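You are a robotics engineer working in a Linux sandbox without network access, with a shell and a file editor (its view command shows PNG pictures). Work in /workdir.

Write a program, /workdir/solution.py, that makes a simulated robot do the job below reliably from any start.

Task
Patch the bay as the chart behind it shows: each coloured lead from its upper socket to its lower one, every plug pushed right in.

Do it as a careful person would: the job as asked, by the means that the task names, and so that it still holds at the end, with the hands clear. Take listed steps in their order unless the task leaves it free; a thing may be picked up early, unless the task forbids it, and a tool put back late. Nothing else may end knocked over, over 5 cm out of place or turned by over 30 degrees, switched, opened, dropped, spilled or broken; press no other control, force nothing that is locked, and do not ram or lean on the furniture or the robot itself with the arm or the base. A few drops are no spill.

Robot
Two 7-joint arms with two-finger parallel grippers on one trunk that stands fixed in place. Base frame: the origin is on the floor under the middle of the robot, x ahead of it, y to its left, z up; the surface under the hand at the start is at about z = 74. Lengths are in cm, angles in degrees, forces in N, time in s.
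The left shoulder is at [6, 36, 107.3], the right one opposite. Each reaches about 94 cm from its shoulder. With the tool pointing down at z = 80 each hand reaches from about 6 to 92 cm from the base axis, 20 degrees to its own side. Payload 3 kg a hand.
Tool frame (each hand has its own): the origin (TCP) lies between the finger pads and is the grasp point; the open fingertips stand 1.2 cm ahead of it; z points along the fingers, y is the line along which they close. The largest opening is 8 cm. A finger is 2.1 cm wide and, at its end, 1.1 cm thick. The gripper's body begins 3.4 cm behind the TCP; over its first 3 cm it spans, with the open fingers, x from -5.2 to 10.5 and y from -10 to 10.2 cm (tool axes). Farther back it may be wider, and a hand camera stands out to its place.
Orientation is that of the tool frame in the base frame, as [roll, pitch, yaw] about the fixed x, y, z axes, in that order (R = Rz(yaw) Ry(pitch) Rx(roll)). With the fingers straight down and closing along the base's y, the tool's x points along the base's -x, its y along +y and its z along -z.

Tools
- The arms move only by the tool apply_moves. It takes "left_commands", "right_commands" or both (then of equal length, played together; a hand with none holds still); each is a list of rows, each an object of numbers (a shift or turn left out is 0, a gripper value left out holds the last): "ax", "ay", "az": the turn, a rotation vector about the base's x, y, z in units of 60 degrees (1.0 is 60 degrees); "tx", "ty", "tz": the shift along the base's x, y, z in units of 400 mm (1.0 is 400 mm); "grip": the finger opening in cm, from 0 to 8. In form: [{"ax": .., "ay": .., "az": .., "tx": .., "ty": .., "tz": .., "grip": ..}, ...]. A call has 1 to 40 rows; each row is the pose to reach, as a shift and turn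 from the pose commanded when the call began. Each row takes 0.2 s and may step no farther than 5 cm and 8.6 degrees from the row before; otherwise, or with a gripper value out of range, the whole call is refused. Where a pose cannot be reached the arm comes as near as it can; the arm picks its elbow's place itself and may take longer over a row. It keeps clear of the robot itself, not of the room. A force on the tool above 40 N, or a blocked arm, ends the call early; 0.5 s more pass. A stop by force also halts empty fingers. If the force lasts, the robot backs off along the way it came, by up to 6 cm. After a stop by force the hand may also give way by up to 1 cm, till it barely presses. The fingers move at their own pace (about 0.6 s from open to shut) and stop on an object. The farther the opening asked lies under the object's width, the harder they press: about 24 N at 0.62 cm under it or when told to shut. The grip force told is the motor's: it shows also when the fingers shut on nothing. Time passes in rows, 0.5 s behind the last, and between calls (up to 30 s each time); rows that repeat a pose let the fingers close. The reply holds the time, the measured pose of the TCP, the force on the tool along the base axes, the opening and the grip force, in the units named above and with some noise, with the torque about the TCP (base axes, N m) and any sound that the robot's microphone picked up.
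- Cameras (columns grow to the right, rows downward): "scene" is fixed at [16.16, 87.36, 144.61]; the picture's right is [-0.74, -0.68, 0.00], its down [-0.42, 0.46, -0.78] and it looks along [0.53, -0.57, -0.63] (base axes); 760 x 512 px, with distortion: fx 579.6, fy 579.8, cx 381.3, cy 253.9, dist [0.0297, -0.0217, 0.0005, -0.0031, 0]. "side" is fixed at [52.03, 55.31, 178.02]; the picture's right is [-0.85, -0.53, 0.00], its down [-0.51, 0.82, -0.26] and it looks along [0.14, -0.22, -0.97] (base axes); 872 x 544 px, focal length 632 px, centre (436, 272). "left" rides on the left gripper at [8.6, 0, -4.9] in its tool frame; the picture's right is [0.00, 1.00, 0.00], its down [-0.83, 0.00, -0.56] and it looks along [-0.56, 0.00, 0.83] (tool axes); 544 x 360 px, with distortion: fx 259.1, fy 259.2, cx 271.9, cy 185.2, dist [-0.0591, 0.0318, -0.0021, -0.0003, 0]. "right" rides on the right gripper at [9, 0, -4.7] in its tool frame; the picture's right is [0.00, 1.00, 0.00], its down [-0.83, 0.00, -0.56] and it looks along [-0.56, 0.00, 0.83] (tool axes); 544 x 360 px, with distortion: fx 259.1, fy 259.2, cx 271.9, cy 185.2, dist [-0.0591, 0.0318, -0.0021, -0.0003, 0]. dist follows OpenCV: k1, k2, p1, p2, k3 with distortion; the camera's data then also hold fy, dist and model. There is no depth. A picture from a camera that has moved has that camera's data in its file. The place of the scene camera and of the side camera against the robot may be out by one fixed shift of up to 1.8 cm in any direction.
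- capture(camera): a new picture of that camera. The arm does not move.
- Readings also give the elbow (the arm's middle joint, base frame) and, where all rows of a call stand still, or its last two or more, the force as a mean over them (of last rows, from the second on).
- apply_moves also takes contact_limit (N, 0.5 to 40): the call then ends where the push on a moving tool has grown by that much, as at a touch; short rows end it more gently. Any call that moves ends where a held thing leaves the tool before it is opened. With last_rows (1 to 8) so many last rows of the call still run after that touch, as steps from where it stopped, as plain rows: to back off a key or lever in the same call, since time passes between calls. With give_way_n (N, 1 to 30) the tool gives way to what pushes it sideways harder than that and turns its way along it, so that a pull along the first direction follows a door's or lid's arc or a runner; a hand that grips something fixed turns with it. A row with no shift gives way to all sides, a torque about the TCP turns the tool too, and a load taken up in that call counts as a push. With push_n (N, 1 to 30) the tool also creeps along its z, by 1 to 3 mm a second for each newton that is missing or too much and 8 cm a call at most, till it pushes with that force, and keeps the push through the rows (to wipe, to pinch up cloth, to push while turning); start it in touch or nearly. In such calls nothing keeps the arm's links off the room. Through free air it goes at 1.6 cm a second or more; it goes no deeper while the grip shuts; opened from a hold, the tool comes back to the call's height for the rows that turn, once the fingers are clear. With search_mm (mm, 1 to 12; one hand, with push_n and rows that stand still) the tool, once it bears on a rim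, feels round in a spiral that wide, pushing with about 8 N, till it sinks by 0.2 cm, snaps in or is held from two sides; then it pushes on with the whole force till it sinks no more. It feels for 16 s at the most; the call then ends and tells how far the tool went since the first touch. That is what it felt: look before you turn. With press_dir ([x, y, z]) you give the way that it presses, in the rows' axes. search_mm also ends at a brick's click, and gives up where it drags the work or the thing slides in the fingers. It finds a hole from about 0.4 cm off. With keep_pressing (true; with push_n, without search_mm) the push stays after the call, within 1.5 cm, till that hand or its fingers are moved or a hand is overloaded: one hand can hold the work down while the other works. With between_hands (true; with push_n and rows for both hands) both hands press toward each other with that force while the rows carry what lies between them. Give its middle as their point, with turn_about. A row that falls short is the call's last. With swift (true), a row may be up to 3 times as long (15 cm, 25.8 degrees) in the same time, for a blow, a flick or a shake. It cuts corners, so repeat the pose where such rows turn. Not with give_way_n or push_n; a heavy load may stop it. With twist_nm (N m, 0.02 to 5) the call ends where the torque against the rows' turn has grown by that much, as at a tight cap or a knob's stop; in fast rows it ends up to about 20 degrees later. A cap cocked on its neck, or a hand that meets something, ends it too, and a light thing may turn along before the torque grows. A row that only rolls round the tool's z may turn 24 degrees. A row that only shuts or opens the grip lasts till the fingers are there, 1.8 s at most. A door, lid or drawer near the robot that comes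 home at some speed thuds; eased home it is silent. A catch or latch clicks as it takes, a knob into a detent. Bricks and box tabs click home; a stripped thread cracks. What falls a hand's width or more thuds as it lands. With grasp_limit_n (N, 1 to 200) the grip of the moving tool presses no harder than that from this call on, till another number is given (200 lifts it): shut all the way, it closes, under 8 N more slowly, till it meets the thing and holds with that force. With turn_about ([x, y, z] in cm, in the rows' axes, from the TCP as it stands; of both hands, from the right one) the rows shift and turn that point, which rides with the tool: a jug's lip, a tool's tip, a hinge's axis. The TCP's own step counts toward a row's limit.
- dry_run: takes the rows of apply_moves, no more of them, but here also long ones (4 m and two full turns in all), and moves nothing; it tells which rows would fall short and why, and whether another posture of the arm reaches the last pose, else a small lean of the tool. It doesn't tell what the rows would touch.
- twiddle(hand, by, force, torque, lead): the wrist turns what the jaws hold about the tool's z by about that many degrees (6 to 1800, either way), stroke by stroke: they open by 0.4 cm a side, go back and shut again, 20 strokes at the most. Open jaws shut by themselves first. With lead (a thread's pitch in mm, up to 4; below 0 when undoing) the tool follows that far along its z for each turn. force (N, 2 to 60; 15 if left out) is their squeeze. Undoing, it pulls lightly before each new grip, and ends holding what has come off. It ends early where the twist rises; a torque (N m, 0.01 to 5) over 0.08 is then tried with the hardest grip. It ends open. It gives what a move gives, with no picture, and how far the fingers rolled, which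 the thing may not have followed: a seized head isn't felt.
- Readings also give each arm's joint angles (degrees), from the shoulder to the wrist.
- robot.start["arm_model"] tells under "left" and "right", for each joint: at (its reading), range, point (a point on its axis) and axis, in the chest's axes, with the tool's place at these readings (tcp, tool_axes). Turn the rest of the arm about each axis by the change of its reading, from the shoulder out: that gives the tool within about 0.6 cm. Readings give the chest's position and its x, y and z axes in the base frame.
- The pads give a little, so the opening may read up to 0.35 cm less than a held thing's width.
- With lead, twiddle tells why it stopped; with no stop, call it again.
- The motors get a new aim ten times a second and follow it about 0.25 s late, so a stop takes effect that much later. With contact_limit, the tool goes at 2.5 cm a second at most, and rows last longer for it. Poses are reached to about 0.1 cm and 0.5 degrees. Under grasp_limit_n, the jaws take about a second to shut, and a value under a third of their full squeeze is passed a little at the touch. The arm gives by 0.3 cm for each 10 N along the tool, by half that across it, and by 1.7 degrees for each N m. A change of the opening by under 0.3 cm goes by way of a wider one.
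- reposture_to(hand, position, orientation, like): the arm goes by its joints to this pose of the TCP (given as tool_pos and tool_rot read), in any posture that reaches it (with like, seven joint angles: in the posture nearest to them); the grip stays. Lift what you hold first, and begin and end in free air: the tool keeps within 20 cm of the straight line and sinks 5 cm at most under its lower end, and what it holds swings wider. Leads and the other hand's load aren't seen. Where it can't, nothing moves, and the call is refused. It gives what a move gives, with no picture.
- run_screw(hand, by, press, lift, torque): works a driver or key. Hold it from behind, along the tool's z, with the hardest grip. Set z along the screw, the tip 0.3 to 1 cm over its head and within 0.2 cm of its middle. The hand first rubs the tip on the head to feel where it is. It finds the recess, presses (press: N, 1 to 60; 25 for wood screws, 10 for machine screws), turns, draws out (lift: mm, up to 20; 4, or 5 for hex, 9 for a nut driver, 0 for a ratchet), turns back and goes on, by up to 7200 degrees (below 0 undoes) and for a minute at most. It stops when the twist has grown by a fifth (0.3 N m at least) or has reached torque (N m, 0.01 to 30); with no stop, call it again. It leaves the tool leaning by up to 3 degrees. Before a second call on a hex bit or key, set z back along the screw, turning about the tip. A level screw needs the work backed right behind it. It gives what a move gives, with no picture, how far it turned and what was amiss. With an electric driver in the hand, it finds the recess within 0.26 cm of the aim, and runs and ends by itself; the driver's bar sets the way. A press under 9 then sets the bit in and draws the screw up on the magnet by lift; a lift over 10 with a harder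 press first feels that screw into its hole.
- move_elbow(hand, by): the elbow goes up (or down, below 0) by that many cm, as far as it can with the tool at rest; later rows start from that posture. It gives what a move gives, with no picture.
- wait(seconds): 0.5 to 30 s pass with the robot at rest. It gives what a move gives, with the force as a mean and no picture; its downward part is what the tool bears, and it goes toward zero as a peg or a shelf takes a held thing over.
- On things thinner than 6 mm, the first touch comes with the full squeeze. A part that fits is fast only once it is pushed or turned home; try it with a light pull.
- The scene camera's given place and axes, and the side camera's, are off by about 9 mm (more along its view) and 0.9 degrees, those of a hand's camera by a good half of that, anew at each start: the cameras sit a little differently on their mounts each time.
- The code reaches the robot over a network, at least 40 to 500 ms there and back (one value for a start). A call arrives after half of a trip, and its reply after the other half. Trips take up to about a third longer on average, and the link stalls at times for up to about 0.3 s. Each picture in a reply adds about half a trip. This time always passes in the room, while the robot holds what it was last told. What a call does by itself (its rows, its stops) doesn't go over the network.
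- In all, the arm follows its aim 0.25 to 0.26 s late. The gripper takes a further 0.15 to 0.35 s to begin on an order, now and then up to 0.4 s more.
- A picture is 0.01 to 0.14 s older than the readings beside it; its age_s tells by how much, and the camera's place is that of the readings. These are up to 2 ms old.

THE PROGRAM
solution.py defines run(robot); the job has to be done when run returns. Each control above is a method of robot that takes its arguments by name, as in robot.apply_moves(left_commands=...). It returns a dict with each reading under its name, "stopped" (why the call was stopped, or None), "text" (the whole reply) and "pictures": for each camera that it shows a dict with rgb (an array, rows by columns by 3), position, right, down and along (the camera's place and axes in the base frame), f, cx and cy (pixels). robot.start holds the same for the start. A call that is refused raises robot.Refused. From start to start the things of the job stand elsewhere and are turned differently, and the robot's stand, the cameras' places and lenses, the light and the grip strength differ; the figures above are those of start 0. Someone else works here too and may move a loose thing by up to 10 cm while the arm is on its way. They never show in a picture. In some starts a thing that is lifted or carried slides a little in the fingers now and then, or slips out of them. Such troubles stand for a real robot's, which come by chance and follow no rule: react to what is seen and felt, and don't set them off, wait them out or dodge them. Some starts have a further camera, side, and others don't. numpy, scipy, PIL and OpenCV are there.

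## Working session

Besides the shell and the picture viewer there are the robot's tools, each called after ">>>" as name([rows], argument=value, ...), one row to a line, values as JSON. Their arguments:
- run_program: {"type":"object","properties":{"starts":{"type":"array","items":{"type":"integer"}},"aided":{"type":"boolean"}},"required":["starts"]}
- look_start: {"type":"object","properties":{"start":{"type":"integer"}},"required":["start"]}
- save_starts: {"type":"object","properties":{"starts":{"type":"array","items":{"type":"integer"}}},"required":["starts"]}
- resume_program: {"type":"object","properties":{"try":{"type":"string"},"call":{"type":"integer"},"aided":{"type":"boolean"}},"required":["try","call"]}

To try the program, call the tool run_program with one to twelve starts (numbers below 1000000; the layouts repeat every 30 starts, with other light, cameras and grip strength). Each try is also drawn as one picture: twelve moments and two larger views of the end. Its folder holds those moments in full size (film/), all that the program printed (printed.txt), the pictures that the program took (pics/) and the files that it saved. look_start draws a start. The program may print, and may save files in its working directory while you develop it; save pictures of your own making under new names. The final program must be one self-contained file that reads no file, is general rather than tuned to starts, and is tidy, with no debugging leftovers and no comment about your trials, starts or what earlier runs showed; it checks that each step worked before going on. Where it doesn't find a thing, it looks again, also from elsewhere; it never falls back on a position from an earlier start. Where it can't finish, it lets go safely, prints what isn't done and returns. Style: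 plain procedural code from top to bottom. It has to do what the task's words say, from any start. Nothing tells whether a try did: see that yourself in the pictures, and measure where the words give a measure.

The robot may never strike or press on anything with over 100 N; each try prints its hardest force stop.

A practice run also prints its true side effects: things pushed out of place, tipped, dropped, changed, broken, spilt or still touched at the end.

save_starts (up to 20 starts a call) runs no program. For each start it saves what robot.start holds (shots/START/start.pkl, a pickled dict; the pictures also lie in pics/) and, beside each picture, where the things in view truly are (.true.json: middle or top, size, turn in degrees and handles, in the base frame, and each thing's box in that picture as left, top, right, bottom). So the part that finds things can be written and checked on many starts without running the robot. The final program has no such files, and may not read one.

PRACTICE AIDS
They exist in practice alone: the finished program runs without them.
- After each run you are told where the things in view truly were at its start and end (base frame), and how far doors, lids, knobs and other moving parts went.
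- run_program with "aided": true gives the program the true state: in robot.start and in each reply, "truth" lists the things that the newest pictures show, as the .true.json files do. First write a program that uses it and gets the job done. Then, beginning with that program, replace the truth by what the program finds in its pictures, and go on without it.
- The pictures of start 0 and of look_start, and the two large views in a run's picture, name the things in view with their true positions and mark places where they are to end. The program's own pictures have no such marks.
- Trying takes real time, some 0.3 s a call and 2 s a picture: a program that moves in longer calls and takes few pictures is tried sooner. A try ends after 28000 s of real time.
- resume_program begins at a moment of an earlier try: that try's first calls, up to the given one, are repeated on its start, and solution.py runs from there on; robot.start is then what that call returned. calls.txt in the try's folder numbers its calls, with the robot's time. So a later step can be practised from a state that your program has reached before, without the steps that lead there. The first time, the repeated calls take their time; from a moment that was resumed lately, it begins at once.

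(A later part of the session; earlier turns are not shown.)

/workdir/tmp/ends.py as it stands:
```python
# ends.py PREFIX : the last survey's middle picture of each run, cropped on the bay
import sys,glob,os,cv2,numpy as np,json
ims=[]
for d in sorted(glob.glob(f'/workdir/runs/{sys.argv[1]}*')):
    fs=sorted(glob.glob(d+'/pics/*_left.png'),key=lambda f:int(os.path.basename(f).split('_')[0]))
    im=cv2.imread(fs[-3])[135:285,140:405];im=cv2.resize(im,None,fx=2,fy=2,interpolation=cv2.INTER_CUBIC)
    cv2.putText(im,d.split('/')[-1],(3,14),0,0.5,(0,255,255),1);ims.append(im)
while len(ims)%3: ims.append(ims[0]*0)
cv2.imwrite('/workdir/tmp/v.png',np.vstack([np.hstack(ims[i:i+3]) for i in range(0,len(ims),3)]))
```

```bash
cd /workdir; python3 tmp/ends.py 026; head -c 600 runs/026_start377/calls.txt
```

```text
1 4.0 s apply_moves
2 6.8 s apply_moves
3 7.2 s capture
4 9.9 s apply_moves
5 10.2 s capture
6 12.9 s apply_moves
7 13.2 s capture
8 16.8 s apply_moves
9 17.1 s capture
10 19.8 s apply_moves
11 20.1 s capture
12 27.5 s apply_moves
13 27.9 s capture
14 31.1 s apply_moves
15 31.5 s capture
16 33.9 s apply_moves
17 34.2 s capture
18 36.5 s apply_moves
19 36.9 s capture
20 39.1 s apply_moves
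21 39.4 s capture
22 41.7 s apply_moves
23 42.0 s capture
24 58.2 s apply_moves
25 60.9 s apply_moves
26 61.2 s capture
27 65.8 s apply_moves
28 67.2 s apply_moves
29 68.7 s apply_moves
30 83.2 s apply_moves
3
```

View /workdir/tmp/v.png

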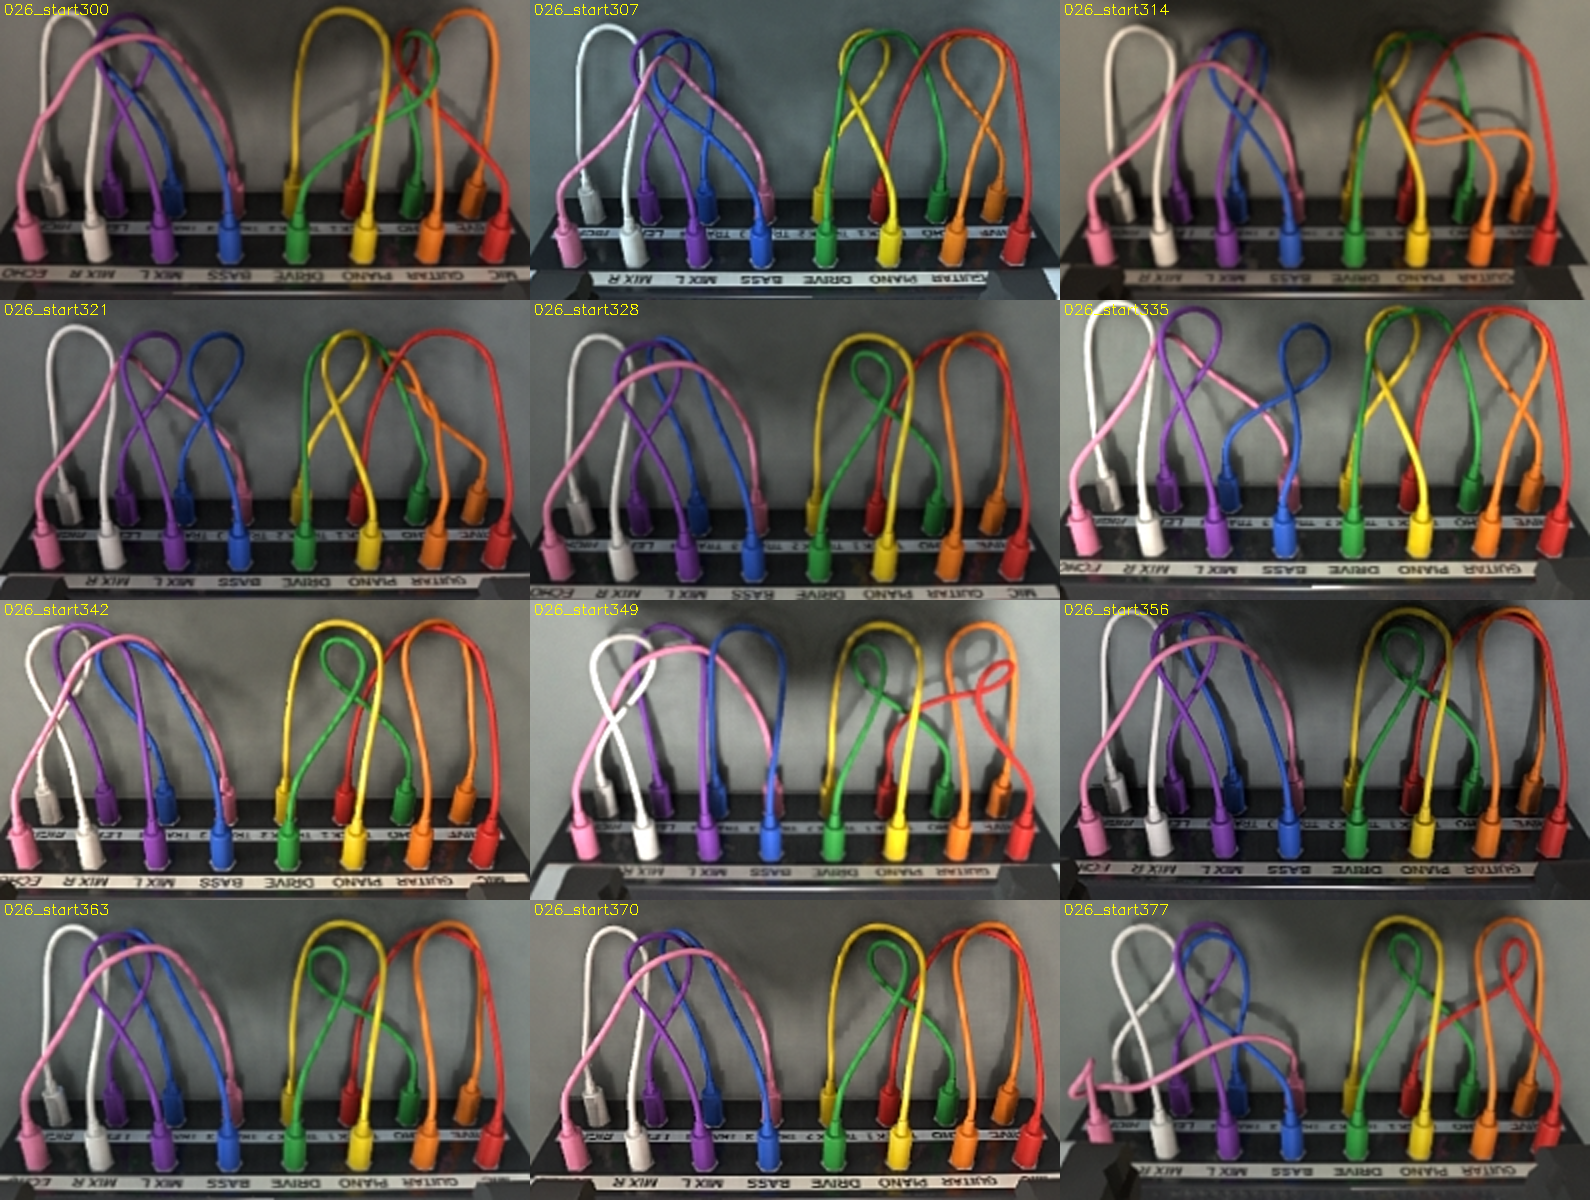

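```bash
cd /workdir; ls; ls tmp keep; cmp solution.py keep/final_v7.py && echo same; wc -l solution.py
```

```text
__pycache__
keep
pics
runs
shots
solution.py
start0
tmp
keep:
final_v7.py

tmp:
build.py
c1.txt
c2.txt
cal.pkl
chk.py
chk2.py
cmp.py
core.py
cr.py
data.py
dec.py
dev.py
e1.py
e2.py
e3.py
ends.py
fl.py
fz.py
geo.py
hp.py
hp2.py
kin.py
lg.sh
lib0.py
mk.sh
mont.py
off.py
p1.py
p10.py
p2.py
p3.py
p4.py
p5.py
p6.py
p7.py
p8.py
p9.py
pc.py
plans.py
pt.py
see0.py
sheet.py
sheet0.png
sheet1.png
sheet2.png
sheet2.py
sheet3.png
sheet4.png
side0.png
side1.png
sm.sh
src.py
src_v1.py
src_v2.py
src_v3.py
src_v4.py
src_v5.py
src_v6.py
src_v7.py
sv.py
t1.py
t10.py
t2.py
t3.py
t4.py
t5.py
t6.py
t7.py
t8.py
t9.py
t_bay.py
t_chart.py
t_fit.py
t_plug.py
tm.py
tr.py
tr2.py
tz.py
v.png
w.py
w1.pkl
w2.pkl
w3.pkl
w4.pkl
w5.pkl
we.py
we1.txt
we2.txt
we3.py
we4.py
we5.py
we6.py
we7.py
wm.py
ws.py
wt.py
wt2.py
wv.py
zz.py
same
1253 solution.py
```

```bash
cd /workdir; sed -n 1,330p solution.py
```

```text
"""Patch the bay as its chart shows, with the left hand and its camera.

Lengths are in cm and angles in degrees. Once the bay is found, places are given in its frame:
the origin is on the table under the middle of its face, x points into it, y left and z up.
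A hand pose is (x, y, z, yaw, tilt); with a positive tilt the fingers lean forward.
A plug pose is (x, y, z, yaw, pitch), taken at the middle of the barrel.
"""
import functools
import itertools
from types import SimpleNamespace

import cv2
import numpy as np
from scipy import ndimage
from scipy.optimize import least_squares, linear_sum_assignment
from scipy.sparse.csgraph import connected_components, dijkstra
from scipy.spatial.distance import cdist
from scipy.spatial.transform import Rotation

# The bay: sockets 0 to 7 are the lower row from left to right, 8 to 15 the upper row.
COLUMNS, SPACING, BAY_HALF_WIDTH, BAY_HEIGHT = 8, 4.2, 17.8, 10
SOCKETS = np.array([(0, (3.5 - column) * SPACING, z) for z in (2.8, 7.0) for column in range(COLUMNS)])

# A plug: the pin, the barrel that is held, and the thinner relief where the cable leaves.
PIN, BARREL, RELIEF, RADIUS = 3.0, 2.6, 1.0, 0.7
TIP = BARREL / 2 + PIN
LEAD = 32.5  # from the middle of one barrel to that of the other
SWEEP = 14.5  # how far to the side of its socket a half plugged lead's far plug is laid

# The hand: its camera in the tool frame, and the TCP's x where the fingertips have a plug home.
CAMERA = np.array([8.6, 0, -4.9])
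PUSH_TILT, HOME = 27, -4.02

# Camera places and tilts that cover the table, and the grid on which it is mapped.
STATIONS = [((-25, 28, 32), -6), ((-20, 14, 32), -14), ((-25, 0, 32), -6), ((-20, -14, 32), -14),
            ((-25, -28, 32), -6)]
CELL, MAP_CORNER, MAP_SHAPE = 0.25, np.array([-50, -70]), (300, 560)

UP = np.array([0, 0, 1.0])
rng = np.random.default_rng(0)


# ---------------------------------------------------------------- geometry

def wrap(angle):
    return (angle + 180) % 360 - 180


def direction(yaw, pitch=0):
    yaw, pitch = np.broadcast_arrays(np.radians(yaw), np.radians(pitch))
    return np.stack([np.cos(yaw) * np.cos(pitch), np.sin(yaw) * np.cos(pitch), np.sin(pitch)], -1)


def about_z(yaw):
    return Rotation.from_euler('z', yaw, degrees=True)


def turn_of(pose):
    return Rotation.from_euler('ZY', [pose[3], 180 - pose[4]], degrees=True)


def hand_pose(position, yaw, tilt):
    """A hand pose with its yaw put into the range that the wrist can turn through."""
    return np.r_[position, wrap(yaw + 35) - 35, tilt]


def shifted(pose, shift):
    return pose + np.r_[shift, 0, 0]


def disc(diameter):
    size = int(diameter) | 1
    return cv2.getStructuringElement(cv2.MORPH_ELLIPSE, (size, size))


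# ---------------------------------------------------------------- moving

def take_reading(job, reply):
    to_bay = about_z(-job.bay[3])
    job.reply = reply
    job.turn = to_bay * Rotation.from_euler('xyz', reply['left_tool_rot'], degrees=True)
    yaw, _, pitch = job.turn.as_euler('ZXY', degrees=True)
    position = to_bay.apply(reply['left_tool_pos'] - job.bay[:3])
    job.pose = np.r_[position, job.pose[3] + wrap(yaw - job.pose[3]), wrap(180 - pitch)]


def row(job, shift=(0, 0, 0), turn=(0, 0, 0), **grip):
    shift, turn = about_z(job.bay[3]).apply(np.array([shift, turn], float))
    return dict(zip(('tx', 'ty', 'tz', 'ax', 'ay', 'az'), np.r_[shift / 40, turn / 60].tolist()), **grip)


def play(job, rows, **options):
    """Run the rows with the left hand; true if they ran to their end."""
    try:
        take_reading(job, job.robot.apply_moves(left_commands=rows, **options))
    except job.robot.Refused:
        return False
    return not job.reply['stopped']


def move(job, *poses, step=3.5, grip=None, **options):
    """Move in straight lines through the poses; true if the last one was reached."""
    askew = (turn_of(job.pose) * job.turn.inv()).as_rotvec(degrees=True)
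    if np.linalg.norm(askew) > 4:
        play(job, [row(job, turn=askew * part) for part in np.linspace(0, 1, 12)])
    path, last = [], job.pose
    for pose in poses:
        count = max(np.linalg.norm(pose[:3] - last[:3]) / step, np.linalg.norm(pose[3:] - last[3:]) / 7)
        path += list(np.linspace(last, pose, int(count) + 2)[1:])
        last = pose
    fingers = {} if grip is None else {'grip': grip}
    for first in range(0, len(path), 24):
        part = path[first:first + 24]
        rows = [row(job, pose[:3] - job.pose[:3], (turn_of(pose) * job.turn.inv()).as_rotvec(degrees=True), **fingers)
                for pose in part]
        if not play(job, rows, **options):
            return False
        if np.linalg.norm(job.pose[:3] - part[-1][:3]) > 0.8 or np.linalg.norm(job.pose[3:] - part[-1][3:]) > 1.5:
            return False
    return True


def feel(job, *poses, limit=6, step=0.4):
    """Move slowly, and stop at a touch."""
    return move(job, *poses, step=step, contact_limit=limit)


def carry(job, *poses):
    """Move with a lead in the hand, and stop if it catches: a hard pull would shift the bay."""
    return feel(job, *poses, limit=5, step=1.5)


def set_grip(job, opening):
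    play(job, [row(job, grip=min(opening, 8))])
    return job.reply['left_opening']


def withdraw(job):
    """Take the empty hand straight up out of the leads, and then back from the bay."""
    low = job.pose
    if low[2] < 20:
        high = np.r_[min(low[0], -9), np.clip(low[1], -30, 30), 22, low[3:]]
        move(job, np.r_[low[:2], max(low[2], 12), low[3:]], high, step=2.5)


# ---------------------------------------------------------------- pictures

def capture(job):
    return job.robot.capture(camera='left')['pictures']['left']


def camera_at(eye, yaw, tilt):
    pose = hand_pose(eye, yaw, tilt)
    return shifted(pose, -turn_of(pose).apply(CAMERA))


def look(job, eye, yaw, tilt):
    pose = camera_at(eye, yaw, tilt)
    move(job, pose, pose, grip=8)
    return capture(job)


def placed(view, bay, mount):
    """The view in the bay's frame, corrected for how the camera sits on its mount."""
    axes = np.column_stack([view['right'], view['down'], view['along']])
    to_bay = about_z(-bay[3]).as_matrix()
    right, down, along = (to_bay @ axes @ Rotation.from_rotvec(mount[3:], degrees=True).as_matrix()).T
    position = to_bay @ (view['position'] + axes @ mount[:3] - bay[:3])
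    return dict(view, position=position, right=right, down=down, along=along)


def project(view, points):
    offset = points - view['position']
    depth = np.maximum(offset @ view['along'], 1e-3)
    x, y = offset @ view['right'] / depth, offset @ view['down'] / depth
    k1, k2, p1, p2, k3 = view['dist']
    r = np.minimum(x * x + y * y, 2.5)
    gain = 1 + r * (k1 + r * (k2 + r * k3))
    return np.stack([view['cx'] + view['f'] * (x * gain + 2 * p1 * x * y + p2 * (r + 2 * x * x)),
                     view['cy'] + view['fy'] * (y * gain + p1 * (r + 2 * y * y) + 2 * p2 * x * y)], -1)


def rays(view, pixels):
    lens = np.array([[view['f'], 0, view['cx']], [0, view['fy'], view['cy']], [0, 0, 1.0]])
    flat = cv2.undistortPoints(np.array(pixels, float)[:, None], lens, np.array(view['dist'], float))[:, 0]
    return flat[:, :1] * view['right'] + flat[:, 1:] * view['down'] + view['along']


def in_sight(view, pixels, margin=3):
    """Which pixels lie in the picture and are not hidden by the open fingers."""
    height, width = view['rgb'].shape[:2]
    u, v = pixels[..., 0], pixels[..., 1]
    fingers = (v > view['cy'] + 0.27 * view['f'] - margin) & (abs(u - view['cx']) > 0.3 * view['f'] - margin)
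    return (u > margin) & (u < width - margin) & (v > margin) & (v < height - margin) & ~fingers


def sample(image, pixels):
    return cv2.remap(image, pixels.astype(np.float32), None, cv2.INTER_LINEAR)


def match(image, template):
    """The correlation with the template about each pixel; the grain keeps blank areas near zero."""
    grainy = (image + rng.normal(size=image.shape)).astype(np.float32)
    return np.pad(cv2.matchTemplate(grainy, template.astype(np.float32), cv2.TM_CCOEFF_NORMED), len(template) // 2)


def peaks(image, size, least):
    return np.nonzero((image == ndimage.maximum_filter(image, size)) & (image > least))


# ---------------------------------------------------------------- the bay, the chart and the room

def nut_map(view, half_width, low, high, cell, scales=(1,)):
    """Flatten the view on the plane of the bay's face; tell how much each place looks like a socket."""
    y, z = np.meshgrid(np.arange(-half_width, half_width, cell), np.arange(low, high, cell))
    places = np.stack([0 * y, y, z], -1)
    flat = sample(view['rgb'].min(2).astype(np.float32), project(view, places))
    scores = []
    for scale in scales:
        half = int(1.15 * scale / cell)
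        u, v = abs(np.mgrid[-half:half + 1, -half:half + 1]) * cell / scale
        inside = np.minimum(0.76 - np.maximum(u, u / 2 + 0.866 * v), np.hypot(u, v) - 0.38)
        scores.append(match(flat, np.clip(0.5 + inside / 0.2, 0, 1)))
    return np.max(scores, 0), places


def rough_bay(picture):
    """The bay's place and yaw from one picture, by laying its pattern over what looks like sockets."""
    guess = np.r_[picture['position'] + (28, 0, -26), 0]
    view = placed(picture, guess, np.zeros(6))
    scores, places = nut_map(view, 35, -8, 18, 0.1, (0.75, 0.87, 1, 1.15, 1.33))
    nuts = places[peaks(scores, 11, 0.55)]
    marks = np.ones(view['rgb'].shape[:2], np.uint8)
    for pixel in project(view, nuts).round().astype(int).tolist():
        cv2.circle(marks, pixel, 0, 0)
    closeness = np.exp(-(cv2.distanceTransform(marks, cv2.DIST_L2, 3) / 3) ** 2)
    most, bay = 10, None
    for nut, yaw in itertools.product(nuts, range(-30, 31, 2)):
        pattern = about_z(yaw).apply(SOCKETS)
        origins = view['position'] + np.arange(0.7, 1.4, 0.01)[:, None] * (nut - view['position']) - pattern[11]
        hits = sample(closeness, project(view, origins[:, None] + pattern)).sum(1)
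        if hits.max() > most:
            most, bay = hits.max(), guess + np.r_[origins[hits.argmax()], yaw]
    return bay


def open_sockets(view, reach):
    """The pixel of each empty socket that shows within reach of where it is expected."""
    cell, found = 0.05, {}
    scores, places = nut_map(view, BAY_HALF_WIDTH + 2, -1, 11, cell)
    for socket, place in enumerate(SOCKETS):
        near = np.where(np.linalg.norm(places - place, axis=-1) < reach, scores, -1)
        i, j = np.unravel_index(near.argmax(), near.shape)
        if scores[i, j] > 0.75 and scores[i, j] == scores[i - 1:i + 2, j - 1:j + 2].max():
            fine = [(a - c) / (a - 2 * b + c) / 2 for a, b, c in (scores[i, j - 1:j + 2], scores[i - 1:i + 2, j])]
            found[socket] = project(view, places[i, j] + cell * np.r_[0, fine])
    return found


def calibrate(job, pictures):
    """Fit the bay's place and the camera's mount to the sockets seen; true if they agree."""
    def errors(x, sightings):
        misses = [project(placed(picture, x[:4], x[4:]), SOCKETS[list(seen)]) - list(seen.values())
                  for picture, seen in zip(pictures, sightings) if seen]
        return np.concatenate([miss.ravel() / 0.2 for miss in misses] + [x[4:] / 0.5])

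    x = np.r_[job.bay, job.mount]
    for reach in (1.9, 1.9, 0.6):
        sightings = [open_sockets(placed(picture, x[:4], x[4:]), reach) for picture in pictures]
        fit = least_squares(errors, x, loss='soft_l1', args=(sightings,))
        x = fit.x
    if sum(len(seen) >= 8 for seen in sightings) < 4 or np.median(abs(fit.fun)) > 2:
        return False
    job.bay, job.mount = x[:4], x[4:]
    take_reading(job, job.reply)
    return True


def find_bay(job):
    for aside, height in ((0, 100), (-12, 104), (12, 104), (0, 96)):
        job.bay = np.zeros(4)
        take_reading(job, job.reply)
        pictures = [look(job, job.shoulder + (48, aside, 0) + height * UP, 0, 15)]
        bay = rough_bay(pictures[0])
        if bay is None:
            continue
        job.bay = bay
        take_reading(job, job.reply)
        for eye, yaw, tilt in (((-20, 0, 14), 0, 32), ((-17, 14, 18), -38, 10), ((-17, -14, 18), 38, 10),
                               ((-15, 0, 22), 0, -10)):
            pictures.append(look(job, eye, yaw, tilt))
        if calibrate(job, pictures):
            return True
    return False


def chart_in(view):
    """For each upper column of the chart its lower column and its colour, or None."""
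    bright = cv2.GaussianBlur(view['rgb'].max(2).astype(np.float32), (0, 0), 0.8)
    scores = []
    for radius in (4.5, 5.5, 7, 8.5, 10):
        half = int(1.5 * radius)
        scores.append(match(bright, np.clip(radius + 0.5 - np.hypot(*np.mgrid[-half:half + 1, -half:half + 1]), 0, 1)))
    scores = np.max(scores, 0)
    i, j = peaks(scores, 9, 0.7)
    if len(i) < 2 * COLUMNS:
        return None
    sight = rays(view, np.c_[j, i])
    dots = sight[:, 1:] / sight[:, :1]
    colours = cv2.blur(view['rgb'].astype(np.float32), (5, 5))[i, j]
    rows = []
    for left, right in itertools.permutations(dots, 2):
        width, rise = left - right
        if width > max(0.2, 3 * abs(rise)):
            off = cdist(np.linspace(left, right, COLUMNS), dots)
            if off.min(1).max() < 0.04 * width:
                rows.append(off.argmin(1))
    rows.sort(key=lambda dot: -scores[i[dot], j[dot]].sum())
    for pair in itertools.combinations(rows, 2):
        lower, upper = sorted(pair, key=lambda dot: dots[dot, 1].mean())
        unlike = cdist(np.log(colours[upper] + 20), np.log(colours[lower] + 20))
        columns = linear_sum_assignment(unlike)[1]
        if not set(lower) & set(upper) and (unlike.argmin(1) == columns).all() and unlike.min(1).max() < 0.6:
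            return columns, (colours[upper] + colours[lower[columns]]) / 2
    return None


def read_chart(job):
    """Lead n is the one for upper column n; job.lower holds its lower socket."""
    for eye, tilt in (((-17, 0, 23), 48), ((-21, 0, 27), 42), ((-14, 3, 22), 52), ((-19, -5, 25), 46)):
```

```bash
cd /workdir; sed -n 330,800p solution.py
```

```text
    for eye, tilt in (((-17, 0, 23), 48), ((-21, 0, 27), 42), ((-14, 3, 22), 52), ((-19, -5, 25), 46)):
        chart = chart_in(placed(look(job, eye, 0, tilt), job.bay, job.mount))
        if chart:
            job.lower, colours = chart[0].tolist(), chart[1]
            palest = colours[np.argmin(colours.max(1) / colours.min(1))]
            if palest.max() < 1.3 * palest.min():
                colours = colours / palest * palest.mean()
            job.palette = cv2.cvtColor(colours[None], cv2.COLOR_RGB2HSV)[0]
            return True
    return False


def bay_top(view, margin, cell, yaw):
    """The lettering along the front of the bay's top, as seen from above in axes turned by yaw."""
    x, y = np.mgrid[-2 - margin:3 + margin:cell, -10.5 - margin:10.5 + margin:cell]
    places = np.dstack([x, y, 0 * x + BAY_HEIGHT]) @ about_z(yaw).as_matrix().T
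    return sample(view['rgb'].min(2).astype(np.float32), project(view, places))


def follow_bay(job, picture):
    """The bay stands loose on the table; find how far it has slid since it was first looked over."""
    job.first_view = job.first_view or placed(picture, job.bay, job.mount)
    bay = job.bay
    for margin, cell, turn in ((10.5, 0.15, 1.5), (0.6, 0.04, 0.15)):
        view, template = placed(picture, bay, job.mount), bay_top(job.first_view, 0, cell, 0)
        yaws = turn * np.arange(-8, 9)
        scores = np.array([cv2.matchTemplate(bay_top(view, margin, cell, yaw), template, cv2.TM_CCOEFF_NORMED)
                           for yaw in yaws])
        k, i, j = np.unravel_index(scores.argmax(), scores.shape)
        bay = bay + np.r_[about_z(bay[3] + yaws[k]).apply([i * cell - margin, j * cell - margin, 0]), yaws[k]]
    slid = np.linalg.norm((bay - job.bay) * (1, 1, 1, np.radians(BAY_HALF_WIDTH)))
    if scores.max() > 0.7 and slid > 0.13:
        job.bay = bay
        take_reading(job, job.reply)


def beside_bay(points):
    return np.maximum(-points[..., 0], abs(points[..., 1]) - BAY_HALF_WIDTH)


def map_places():
    cells = np.stack(np.indices(MAP_SHAPE), -1)
    return np.dstack([MAP_CORNER + CELL * cells, np.zeros(MAP_SHAPE)])


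def map_room(job):
    """Find the table by its tint. All that stands behind its front edge is to be kept clear of."""
    places = map_places()
    x, y = places[..., 0], places[..., 1]
    lit = np.zeros(places.shape, np.float32)
    for view in job.views:
        pixels = project(view, places)
        colour = sample(cv2.medianBlur(view['rgb'], 21), pixels) * in_sight(view, pixels)[..., None]
        lit = np.where(colour.sum(2, keepdims=True) > lit.sum(2, keepdims=True), colour, lit)
    tint = np.log(lit + 5) - np.log(lit + 5).mean(2, keepdims=True)
    apron = (x > -20) & (x < 0) & (abs(y) < BAY_HALF_WIDTH + 3)
    alike = (np.linalg.norm(tint - np.median(tint[apron], 0), axis=2) < 0.06) & lit.any(2)
    parts = ndimage.label(cv2.morphologyEx((alike | apron).astype(np.uint8), cv2.MORPH_OPEN, disc(2 / CELL)))[0]
    table = (parts == np.median(parts[apron])).astype(np.uint8)
    table = ndimage.binary_fill_holes(cv2.morphologyEx(table, cv2.MORPH_CLOSE, disc(7 / CELL)))
    job.front = np.percentile(x[table], 1)
    walls = ~table & (x > job.front + 4) & ((beside_bay(places) > 3) | (x > 9))
    job.table, job.mapped_from = table, job.bay
    job.blocked = cv2.dilate(walls.astype(np.uint8), disc(4 / CELL)).astype(bool)


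def to_map(job, points):
    """The points in the frame that the bay had when the room was mapped."""
    in_room = points @ about_z(-job.bay[3]).as_matrix() + job.bay[:3]
    return (in_room - job.mapped_from[:3]) @ about_z(job.mapped_from[3]).as_matrix()


def on_map(job, grid, points):
    cells = ((to_map(job, points)[..., :2] - MAP_CORNER) / CELL).round().astype(int)
    cells = np.clip(cells, 0, np.array(MAP_SHAPE) - 1)
    return grid[cells[..., 0], cells[..., 1]]


def front_edge(job, y):
    return job.front - to_map(job, np.array([0, y, 0]))[0]


# ---------------------------------------------------------------- the leads

def hue_and_saturation(rgb):
    """The colours with the local tint of the light taken out; overexposed pixels keep their own hue."""
    smooth = cv2.GaussianBlur(rgb.astype(np.float32), (0, 0), 0.7)
    log = np.log(smooth + 6)
    tint = log - log.mean(2, keepdims=True)
    grey = np.exp(-((tint - np.median(tint, (0, 1))) ** 2).sum(2) / 0.03) + 1e-6
    local = cv2.GaussianBlur(tint * grey[..., None], (0, 0), 10) / cv2.GaussianBlur(grey, (0, 0), 10)[..., None]
    balanced = np.exp(log - np.clip(local, -0.25, 0.25)).astype(np.float32)
    hue, saturation, _ = cv2.split(cv2.cvtColor(balanced, cv2.COLOR_RGB2HSV))
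    own_hue, own_saturation, value = cv2.split(cv2.cvtColor(smooth, cv2.COLOR_RGB2HSV))
    return (np.where(value > 246, own_hue, hue),
            np.where(value > 246, np.minimum(1.6 * np.minimum(saturation, own_saturation), 1), saturation))


def white_mask(rgb, saturation, per_cm):
    """How much each pixel looks like the white lead: it is brighter than the table about it, and less blue.

    Brightness alone would miss it, or mistake the table for it, along the edge of a shadow.
    """
    smooth = cv2.GaussianBlur(rgb.astype(np.float32), (0, 0), 0.7)
    bright = smooth.max(2)
    ground = cv2.morphologyEx(bright, cv2.MORPH_CLOSE, disc(0.7 * per_cm))
    ground = cv2.morphologyEx(ground, cv2.MORPH_OPEN, disc(2.5 * per_cm)) + 2
    excess = (bright - ground) / np.maximum(np.minimum(255 - ground, 0.9 * ground), 15)
    brighter = np.clip((excess - 0.12) / 0.42, 0, 1)
    warmth = np.log(cv2.GaussianBlur(smooth, (0, 0), 0.03 * per_cm) + 6) @ (1, -0.5, -0.5)
    plain = (ndimage.maximum_filter(saturation, 5) < 0.2) & (bright < 246)
    weight = plain * (brighter < 0.3) + 1e-6
    about = [cv2.GaussianBlur(image, (0, 0), 1.2 * per_cm) for image in (warmth * weight, weight)]
    warmer = np.where(plain, np.clip((warmth - about[0] / about[1]) / 0.07, -0.3, 1.3), 0.2 * brighter)
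    lit = np.clip((bright / (ndimage.minimum_filter(bright, int(2 * per_cm)) + 2) - 1.15) / 0.3, 0, 1)
    return np.clip(1.1 * brighter + 1.2 * lit * warmer - 0.3, 0, 1) * np.clip((0.24 - saturation) / 0.08, 0, 1)


def lead_masks(view, palette, distance):
    """For each lead, how much each pixel looks like it."""
    hue, saturation = hue_and_saturation(view['rgb'])
    white = palette[:, 1] < 0.18
    off = np.array([abs(wrap(hue - h)) + 40 * np.maximum(saturation - s - 0.15, 0) for h, s, _ in palette])
    off[white] = 360
    masks = []
    for lead, (_, full, _) in enumerate(palette):
        if white[lead]:
            masks.append(white_mask(view['rgb'], saturation, view['f'] / distance))
        else:
            mine = (off.argmin(0) == lead) & (off[lead] < 28)
            masks.append(np.clip((saturation - 0.1) / (0.75 * full - 0.1), 0, 1) * mine)
    return [mask.astype(np.float32) for mask in masks]


def plug_score(view, mask, plugs, edge):
    """For each plug pose, how much more the mask holds just inside its outline than just outside."""
    middle, axis = plugs[:, :3], direction(plugs[:, 3], plugs[:, 4])
    to_eye = view['position'] - middle
    ahead = (to_eye * axis).sum(1, keepdims=True)
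    aside = np.linalg.norm(to_eye - ahead * axis, axis=1, keepdims=True) + 1e-6
    facing = (to_eye - ahead * axis) / aside
    frame = np.stack([axis, facing, np.cross(axis, facing)], 1)

    def mask_at(along, radius, angle):
        local = np.stack([along, radius * np.cos(angle), radius * np.sin(angle)], -1)
        return sample(mask, project(view, middle[:, None] + local @ frame))

    spread = np.tile(np.linspace(-0.8, 0.8, 6), (len(plugs), 1))
    ones = np.ones_like(spread)
    flank = np.arccos(np.minimum(RADIUS / aside, 1)) * ones
    rims = [np.where(end * ahead > BARREL / 2, np.pi + spread * (np.pi - flank), spread * flank) for end in (1, -1)]
    along, angle = np.hstack([spread, spread, ones, -ones]), np.hstack([flank, -flank] + rims)
    barrel = (mask_at(along * (BARREL / 2 - edge), RADIUS - edge, angle)
              - mask_at(along * (BARREL / 2 + edge), RADIUS + edge, angle))
    along, angle = 0.75 * spread - BARREL / 2 - 1.3, np.pi / 2 * ones
    tail = mask_at(along, 0, angle) - (mask_at(along, 0.6, angle) + mask_at(along, 0.6, -angle)) / 2
    return 0.8 * barrel.mean(1) + 0.2 * tail.mean(1)


def fit_plug(maps, guess, spread):
    """The plug pose near the guess that fits the masks best, resting on the table if in doubt, and its score."""
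    plug, spread = np.array(guess, float), np.array(spread, float)
    for stage in range(12):
        tries = plug + spread * rng.normal(size=(400 if stage < 2 else 150, 5))
        slope = np.sin(np.radians(tries[:, 4]))
        resting = np.maximum(RADIUS + BARREL / 2 * abs(slope), 0.2 - TIP * slope)
        tries[:, 2] = np.maximum(tries[:, 2], resting - 0.05)
        score = np.mean([plug_score(view, mask, tries, max(0.3 - 0.04 * stage, 0.14)) for view, mask in maps], 0)
        best = tries[np.argsort(0.05 * abs(tries[:, 2] - resting) + 0.002 * abs(tries[:, 4]) - score)[:12]]
        plug, spread = best.mean(0), 0.3 * spread + 0.9 * best.std(0)
    return plug, np.mean([plug_score(view, mask, plug[None], 0.2)[0] for view, mask in maps])


def nearest_maps(job, lead, point):
    maps = [(view, mask) for view, mask in job.maps[lead] if in_sight(view, project(view, point), 12)]
    return sorted(maps, key=lambda pair: np.linalg.norm(pair[0]['position'] - point))[:3]


def trace_lead(job, lead):
    """Points (x, y, z, radius) along the middle of a lead, where the views agree on it."""
    soft = [cv2.GaussianBlur(mask, (0, 0), 1.8) for _, mask in job.maps[lead]]
    heights = np.arange(0.15, 11, 0.12)
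    points = [np.zeros((0, 4))]
    for number, (view, mask) in enumerate(job.maps[lead]):
        thick = cv2.distanceTransform((mask > 0.5).astype(np.uint8), cv2.DIST_L2, 3)
        i, j = np.nonzero((soft[number] > 0.42) & (thick > 1) & (thick == ndimage.maximum_filter(thick, 3)))
        pixels = np.c_[j, i][in_sight(view, np.c_[j, i])][:20000]
        if not len(pixels):
            continue
        j, i = pixels.T
        sight = rays(view, pixels)
        depths = (heights - view['position'][2]) / sight[:, 2:]
        places = view['position'] + depths[..., None] * sight[:, None]
        total, count = 0, 0
        for other, image in zip(job.views[:number] + job.views[number + 1:], soft[:number] + soft[number + 1:]):
            pixels = project(other, places)
            seen = in_sight(other, pixels)
            total = total + seen * np.minimum(sample(image, pixels) / soft[number][i, j, None], 1)
            count = count + seen
        agreement = total / np.maximum(count, 1)
        best = np.arange(len(i)), (agreement - 0.03 * heights - 0.2 / np.maximum(count, 1)).argmax(1)
        found = np.c_[places[best], (thick[i, j] - 1) * depths[best] / view['f']]
        alone = np.c_[places[:, 0], found[:, 3]][count[:, 0] == 0]
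        points += [found[(agreement[best] > 0.68) & (count[:, 0] > 0)], alone]
    points = np.vstack(points)
    points = points[on_map(job, job.table, points[:, :3]) & (beside_bay(points) > 1.6 + 0.3 * points[:, 2])]
    points = points[np.unique((points[:, :3] / 0.4).round(), axis=0, return_index=True)[1]]
    pieces = connected_components(cdist(points[:, :3], points[:, :3]) < 1.6)[1]
    return points[(np.bincount(pieces)[pieces] >= 10) | (points[:, 3] > 0.45)]


def pin_score(maps, plug):
    """How much more it looks like metal, grey but unlike the barrel, before a plug pose than behind it."""
    along, across = np.meshgrid([-2.6, -2.2, -1.8, -0.8, 0, 0.8, 1.8, 2.2, 2.6], [-0.15, 0, 0.15])
    points = plug[:3] + along[..., None] * direction(plug[3], plug[4]) + across[..., None] * direction(plug[3] + 90)
    colours = np.log([sample(view['rgb'], project(view, points)) + 10.0 for view, _ in maps])
    unlike = np.linalg.norm(colours - np.median(colours[:, :, 3:6], (1, 2), keepdims=True), axis=3)
    metal = np.minimum(unlike, 1) * np.clip((0.55 - np.ptp(colours, axis=3)) / 0.25, 0, 1)
    return metal[..., 6:].mean() - metal[..., :3].mean()


def loose_plugs(job, lead):
    """The poses of a lead's plugs that are in no socket, as far as they show."""
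    missing = sum(socket not in job.plugged for socket in sockets_of(job, lead))
    taken = [SOCKETS[socket] - (2, 0, 0) for socket in sockets_of(job, lead) if socket in job.plugged]
    points = job.traces[lead][job.traces[lead][:, 3] > 0.3, :3]
    least = 0.62 - 0.04 * min(job.failures[list(sockets_of(job, lead))].max(), 4)
    guesses, plugs = [], []
    for point in points[np.unique((points[:, :2] / 0.8).round(), axis=0, return_index=True)[1]] if missing else []:
        maps = nearest_maps(job, lead, point)
        fan = np.array([np.r_[point[:2], max(point[2], RADIUS), yaw, 0] for yaw in range(0, 180, 15)])
        scores = sum((plug_score(view, mask, fan, 0.4) for view, mask in maps), np.zeros(len(fan))) / max(len(maps), 1)
        guesses.append((scores.max(), fan[scores.argmax()], maps))
    for likeness, guess, maps in sorted(guesses, key=lambda guess: -guess[0])[:12]:
        if likeness < 0.2 or len(plugs) == missing or any(np.linalg.norm(guess[:3] - other) < 1.4 for other in taken):
            continue
        fitted = [fit_plug(maps, guess + (0, 0, 0, flip, 0), (0.35, 0.35, 0.35, 12, 8)) for flip in (0, 180)]
        scores = [score + 0.2 * pin_score(maps, plug) for plug, score in fitted]
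        plug, score = fitted[np.argmax(scores)][0], max(scores)
        if score > least and all(np.linalg.norm(plug[:3] - other) > 1.1 for other in taken):
            plugs.append(np.r_[plug[:3], wrap(plug[3]), plug[4]])
        taken.append(plug[:3])
    return plugs


def plug_in(job, socket):
    """The pose of the plug in a socket; it counts as right in unless it is clearly seen to stand out."""
    plugs = np.array([np.r_[SOCKETS[socket] - (BARREL / 2 + out) * direction(0, droop), 0, droop]
                      for out in np.arange(0, PIN - 0.4, 0.1) for droop in np.arange(0, 1 + 6 * out, 4)])
    maps = nearest_maps(job, lead_of(job, socket), plugs[0, :3])
    scores = sum((plug_score(view, mask, plugs, 0.2) for view, mask in maps), 0 * plugs[:, 0]) / max(len(maps), 1)
    return plugs[scores.argmax() if scores.max() > max(0.4, scores[0] + 0.15) else 0]


def survey(job):
    """Look over the whole table: where the leads lie, and whether the plugs are still in."""
    withdraw(job)
    stations = STATIONS if job.pose[1] > 0 else STATIONS[::-1]
    wander = rng.uniform(-1, 1, 3) * (2, 3, 1.5) * (job.misses > 0)
    pictures = [look(job, eye + wander * (eye[1] != 0), 0, tilt) for eye, tilt in stations]
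    follow_bay(job, pictures[len(pictures) // 2])
    job.views = [placed(picture, job.bay, job.mount) for picture in pictures]
    if job.table is None:
        map_room(job)
    masks = [lead_masks(view, job.palette, 33) for view in job.views]
    job.maps = [list(zip(job.views, of_lead)) for of_lead in zip(*masks)]
    job.traces = [trace_lead(job, lead) for lead in range(COLUMNS)]
    empty = {socket for view in job.views[1:-1] for socket in open_sockets(view, 0.4)}
    out = {socket: -plug_in(job, socket)[0] - BARREL / 2 for socket in job.plugged}
    job.plugged = {socket: home and out[socket] < 0.35 for socket, home in job.plugged.items()
                   if socket not in empty or (out[socket] > 1 and job.misses < 3)}
    job.plugs = [loose_plugs(job, lead) for lead in range(COLUMNS)]


# ---------------------------------------------------------------- planning

def sockets_of(job, lead):
    return job.lower[lead], COLUMNS + lead


def lead_of(job, socket):
    return socket - COLUMNS if socket >= COLUMNS else job.lower.index(socket)


def anchor_of(job, lead):
    """The socket that holds one end of the lead, or None."""
    return next((socket for socket in sockets_of(job, lead) if socket in job.plugged), None)


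@functools.cache
def hand_outline():
    """Points on the gripper's body, the camera, the wrist and the fingers, in the tool frame."""
    body = [(side * min(x, 5.2 if abs(y) < 9 else 4), y, -back) for side in (-1, 1)
            for y in np.linspace(-10.2, 10.2, 17)
            for x, back in ((0, 3.4), (2.5, 3.4), (3.5, 3.7), (4.4, 4.4), (5.2, 5.5), (5.2, 10))]
    camera = [(x, y, -back) for y in (-2, 0, 2) for x, back in ((7, 5), (8.9, 4.4), (10.5, 5.6), (10.5, 10))]
    wrist = [7 * direction(angle) - back * UP for angle in range(0, 360, 30) for back in (14, 22, 30)]
    fingers = [(x, side * y, z) for x in (-1, 1) for side in (-1, 1) for y, z in ((1, 1), (2.6, 1), (4, -1.5))]
    return np.array(body + camera + wrist + fingers, float)


def fits(job, pose):
    """Whether the arm reaches the pose with the hand clear of the room, the bay and the plugs in it."""
    turn = turn_of(pose)
    wrist = about_z(job.bay[3]).apply(pose[:3] - turn.apply(16 * UP)) + job.bay[:3]
    points = pose[:3] + turn.apply(hand_outline())
    ahead, left, _ = wrist - job.shoulder
    twist = pose[3] + job.bay[3] - np.degrees(np.arctan2(left, ahead))
    if not (25 < np.hypot(ahead, left) < 78 and -185 < twist < 135):
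        return False
    if points[:, 2].min() < 0 or beside_bay(points).min() < 0.6 or on_map(job, job.blocked, points).any():
        return False
    near = points[points[:, 0] > -BARREL - RELIEF - 0.5]
    return not any(((abs(near[:, 1] - y) < 1.4) & (near[:, 2] < z + 1)).any() for _, y, z in SOCKETS[list(job.plugged)])


def tip_depth(tilt):
    """How far the fingertips' lowest corner lies under the TCP."""
    return 1.2 * np.cos(np.radians(tilt)) + 1.05 * abs(np.sin(np.radians(tilt)))


def clutter(points, pose, opening):
    """The weight of the points that the fingers would meet on their way down to the pose."""
    along, across, _ = ((points[:, :3] - pose[:3]) @ about_z(pose[3]).as_matrix()).T
    radius = np.clip(points[:, 3], 0.15, RADIUS)
    overlap = points[:, 2] + RADIUS * (radius > 0.3) - pose[2] + tip_depth(pose[4])
    lean = 1.2 * np.sin(np.radians(pose[4]))
    inside = (abs(along - lean / 2) < 1.1 + lean / 2 + radius) & (abs(across) < opening / 2 + 1.1 + radius)
    return (inside * points[:, 4] * np.clip(0.7 + 4 * overlap, 0, 1)).sum()


def other_points(job, lead, middle, axis):
    """Points (x, y, z, radius, weight) on the leads about a place, but for this lead's on the line through it.

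    A pin hinders the fingers most, and a cable that lies on the table least.
    """
    points = []
    for other, (trace, plugs) in enumerate(zip(job.traces, job.plugs)):
        pins = [np.r_[plug[:3] + out * direction(*plug[3:]), 0.25, 1.5]
                for plug in plugs for out in np.arange(1.7, TIP, 0.5)]
        trace = np.vstack([np.c_[trace, np.where((trace[:, 3] > 0.3) | (trace[:, 2] > 0.55), 0.7, 0.5)]] + pins)
        apart = np.linalg.norm(np.cross((trace[:, :3] - middle) * (1, 1, 0.4), axis), axis=1) > 0.9
        points.append(trace[(apart | (other != lead)) & (np.linalg.norm(trace[:, :2] - middle[:2], axis=1) < 8)])
    return np.vstack(points)


def history(job, pose):
    """The cost of trying again where a grasp was tried before."""
    return 2.5 * sum(np.linalg.norm((pose - old) * (1, 1, 1, 0.05, 0.05)) < 2 for old in job.tried)


def pose_on(plug, tilt, skew, back, bite):
    """The hand pose that holds a plug back from its middle, with the tips so far under its axis."""
    rise = (tip_depth(tilt) - bite) * direction(plug[3], plug[4] + 90)
    x, y, z = plug[:3] - back * direction(plug[3], plug[4]) + rise
    tilt += plug[4] * np.cos(np.radians(skew))
    return hand_pose((x, y, max(z, tip_depth(tilt) + 0.08)), plug[3] + skew, tilt)


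def cheapest(options):
    return min(filter(None, options), key=lambda option: option.cost, default=None)


def best_grasp(job, lead, plug, choices):
    """The best of the choices (cost, style, opening) of holding a plug that there is room for, or None."""
    around = other_points(job, lead, plug[:3], direction(plug[3], plug[4]))
    options = []
    for cost, style, opening in choices:
        pose = pose_on(plug, *style)
        if fits(job, pose):
            cost += clutter(around, pose, opening) + history(job, pose)
            options.append(SimpleNamespace(cost=cost, pose=pose, opening=opening, style=style, plug=plug))
    return cheapest(options)


def plug_grasp(job, lead, plug, socket):
    """The best way to take a plug for a socket, or None.

    For the lower row the hand must lean well forward to keep its body off the bay. For the upper
    row a shallow bite will do, which leaves behind any cable that lies along the plug.
    """
    if socket < COLUMNS:
        holds, backs = ((0, 26, 0.55), (0.1, 22, 0.55)), (1.1,)
    else:
        holds, backs = ((0, 6, 0.38), (0.4, 17, 0.5), (0.6, 26, 0.55)), (0.5, -0.5, 1.0)
    choices = []
    for (cost, tilt, bite), skew, back, opening in itertools.product(holds, (0, -12, 12, -22, 22), backs, (3, 2.3)):
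        if opening > 2.5 or skew == 0:
            cost += 0.02 * abs(skew) + 0.3 * (back != backs[0]) + 0.2 * (opening < 2.5)
            choices.append((cost + 0.1 * max(abs(plug[4]) - 10, 0), (tilt, skew, back, bite), opening))
    return best_grasp(job, lead, plug, choices)


def shifting_grasp(job, lead, plug):
    """The best way to take a plug by its barrel or its pin only to move it into the open, or None."""
    holds = [(3, 0, 0, 2.4), (3, 0, -2.9, 1.4), (3.3, 0, -3.8, 1.4), (3.4, 0, -2.9, 0.9), (3.7, 0, -3.8, 0.9)]
    for side in (-1, 1):
        holds += [(3.8, 25 * side, 0, 3.2), (3.8, 25 * side, -3.3, 2.2), (4.5, 45 * side, -3.8, 3)]
    return best_grasp(job, lead, plug, [(cost + 0.02 * tilt + 0.005 * flip, (tilt, skew + flip, back, bite), opening)
                                        for cost, skew, back, opening in holds for flip in (0, 180)
                                        for tilt, bite in ((0, 0.38), (13, 0.45), (26, 0.55))])


def cable_grasp(job, lead):
    """The best way to take a lead by its cable near a loose plug, to move it into the open; or None."""
    points, anchor = job.traces[lead], anchor_of(job, lead)
    if not len(points):
        return None
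    gaps = cdist(points[:, :3], points[:, :3])

    def lengths_from(place):
        off = np.linalg.norm(points[:, :3] - place, axis=1)
        return off.min() + dijkstra(np.maximum(gaps, 3 * gaps - 2.4), indices=off.argmin())

    if job.plugs[lead]:
        lengths = np.min([lengths_from(plug[:3]) for plug in job.plugs[lead]], 0)
    elif anchor is not None:
        lengths = LEAD - lengths_from(SOCKETS[anchor] - (BARREL / 2, 0, 0))
    else:
        lengths = lengths_from(points[lengths_from(points[0, :3]).argmax(), :3])
    options = []
    for n in np.nonzero((lengths > 2.8) & (lengths < 20) & (points[:, 3] < 0.3))[0][::2]:
        near = np.linalg.norm(points[:, :2] - points[n, :2], axis=1) < 1.3
        middle = np.r_[points[near, :2].mean(0), np.median(points[near, 2])]
        offsets = (points[near, :3] - middle) * (1, 1, 0)
        extent, axes = np.linalg.eigh(offsets.T @ offsets)
        if near.sum() < 5 or extent[1] > 0.12 * extent[2]:
            continue
        axis = axes[:, 2] * (1 if offsets @ axes[:, 2] @ lengths[near] < 0 else -1)
        heading = np.degrees(np.arctan2(axis[1], axis[0]))
        around = other_points(job, lead, middle, axis)
        for flip, tilt in itertools.product((0, 180), (0, 12, 24)):
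            pose = hand_pose(np.r_[middle[:2], max(middle[2] - 1.2, 0.06) + tip_depth(tilt)], heading + flip, tilt)
            if fits(job, pose):
                cost = 3.3 + 0.2 * lengths[n] + 2 * (lengths[n] > 9) + 0.03 * tilt + 0.005 * flip
                cost += 2 * clutter(around, pose, 1.8) + history(job, pose)
                plug = np.r_[middle + lengths[n] * axis, heading, 0]
                options.append(SimpleNamespace(cost=cost, pose=pose, opening=1.8, style=None, plug=plug, middle=middle))
    return cheapest(options)


def crowding(job, leads, middle, yaw, ahead, behind, aside):
    """How much of these leads lies in a rectangle on the table; their plugs count most."""
    points = np.vstack([job.traces[lead] for lead in leads] + [[[99, 99, 0, 0]]])
    along, across, _ = about_z(-yaw).apply(points[:, :3] - middle).T
    inside = (along < ahead) & (along > -behind) & (abs(across) < aside)
    return (inside * np.where(points[:, 3] > 0.3, 0.2, 0.02) * (1 + points[:, 2] / 2)).sum()


def parking(job, lead, grasp, spots):
    """The hand pose that lays the grasped plug on the freest of the spots (cost, x, y, yaw), or None."""
    plug, pose, anchor = grasp.plug, grasp.pose, anchor_of(job, lead)
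    tilt = pose[4] - plug[4] * np.cos(np.radians(pose[3] - plug[3]))
    flip, reach = 180 * (abs(wrap(pose[3] - plug[3])) > 90), LEAD - length_behind(grasp)
    others = [other for other in range(COLUMNS) if other != lead]
    options = []
    for cost, x, y, yaw in spots:
        spot = np.array([x, y, RADIUS, yaw, 0])
        goal = hand_pose(np.r_[x, y, tip_depth(tilt) + 0.3] - reach * direction(yaw), yaw + flip, tilt)
        later = pose_on(spot, 26, 0, 1, 0.5)
        cost += crowding(job, others, spot[:3], yaw, 4, 4, 4) + 0.5 * crowding(job, others, spot[:3], yaw, 7, 8, 5.5)
        cost += history(job, later) + 0.005 * abs(goal[3] - pose[3]) + 2 * (abs(goal[3] - pose[3]) > 180)
        if anchor is not None:
            cost += max(np.linalg.norm(goal[:3] - SOCKETS[anchor]) + 3 - length_behind(grasp), 0)
        options.append((cost, goal, later))
    for _, goal, later in sorted(options, key=lambda option: option[0]):
        if fits(job, goal) and all(fits(job, shifted(later, (dx, dy, 0))) for dx in (0, 2) for dy in (-2.5, 2.5)):
            return goal
    return None
```

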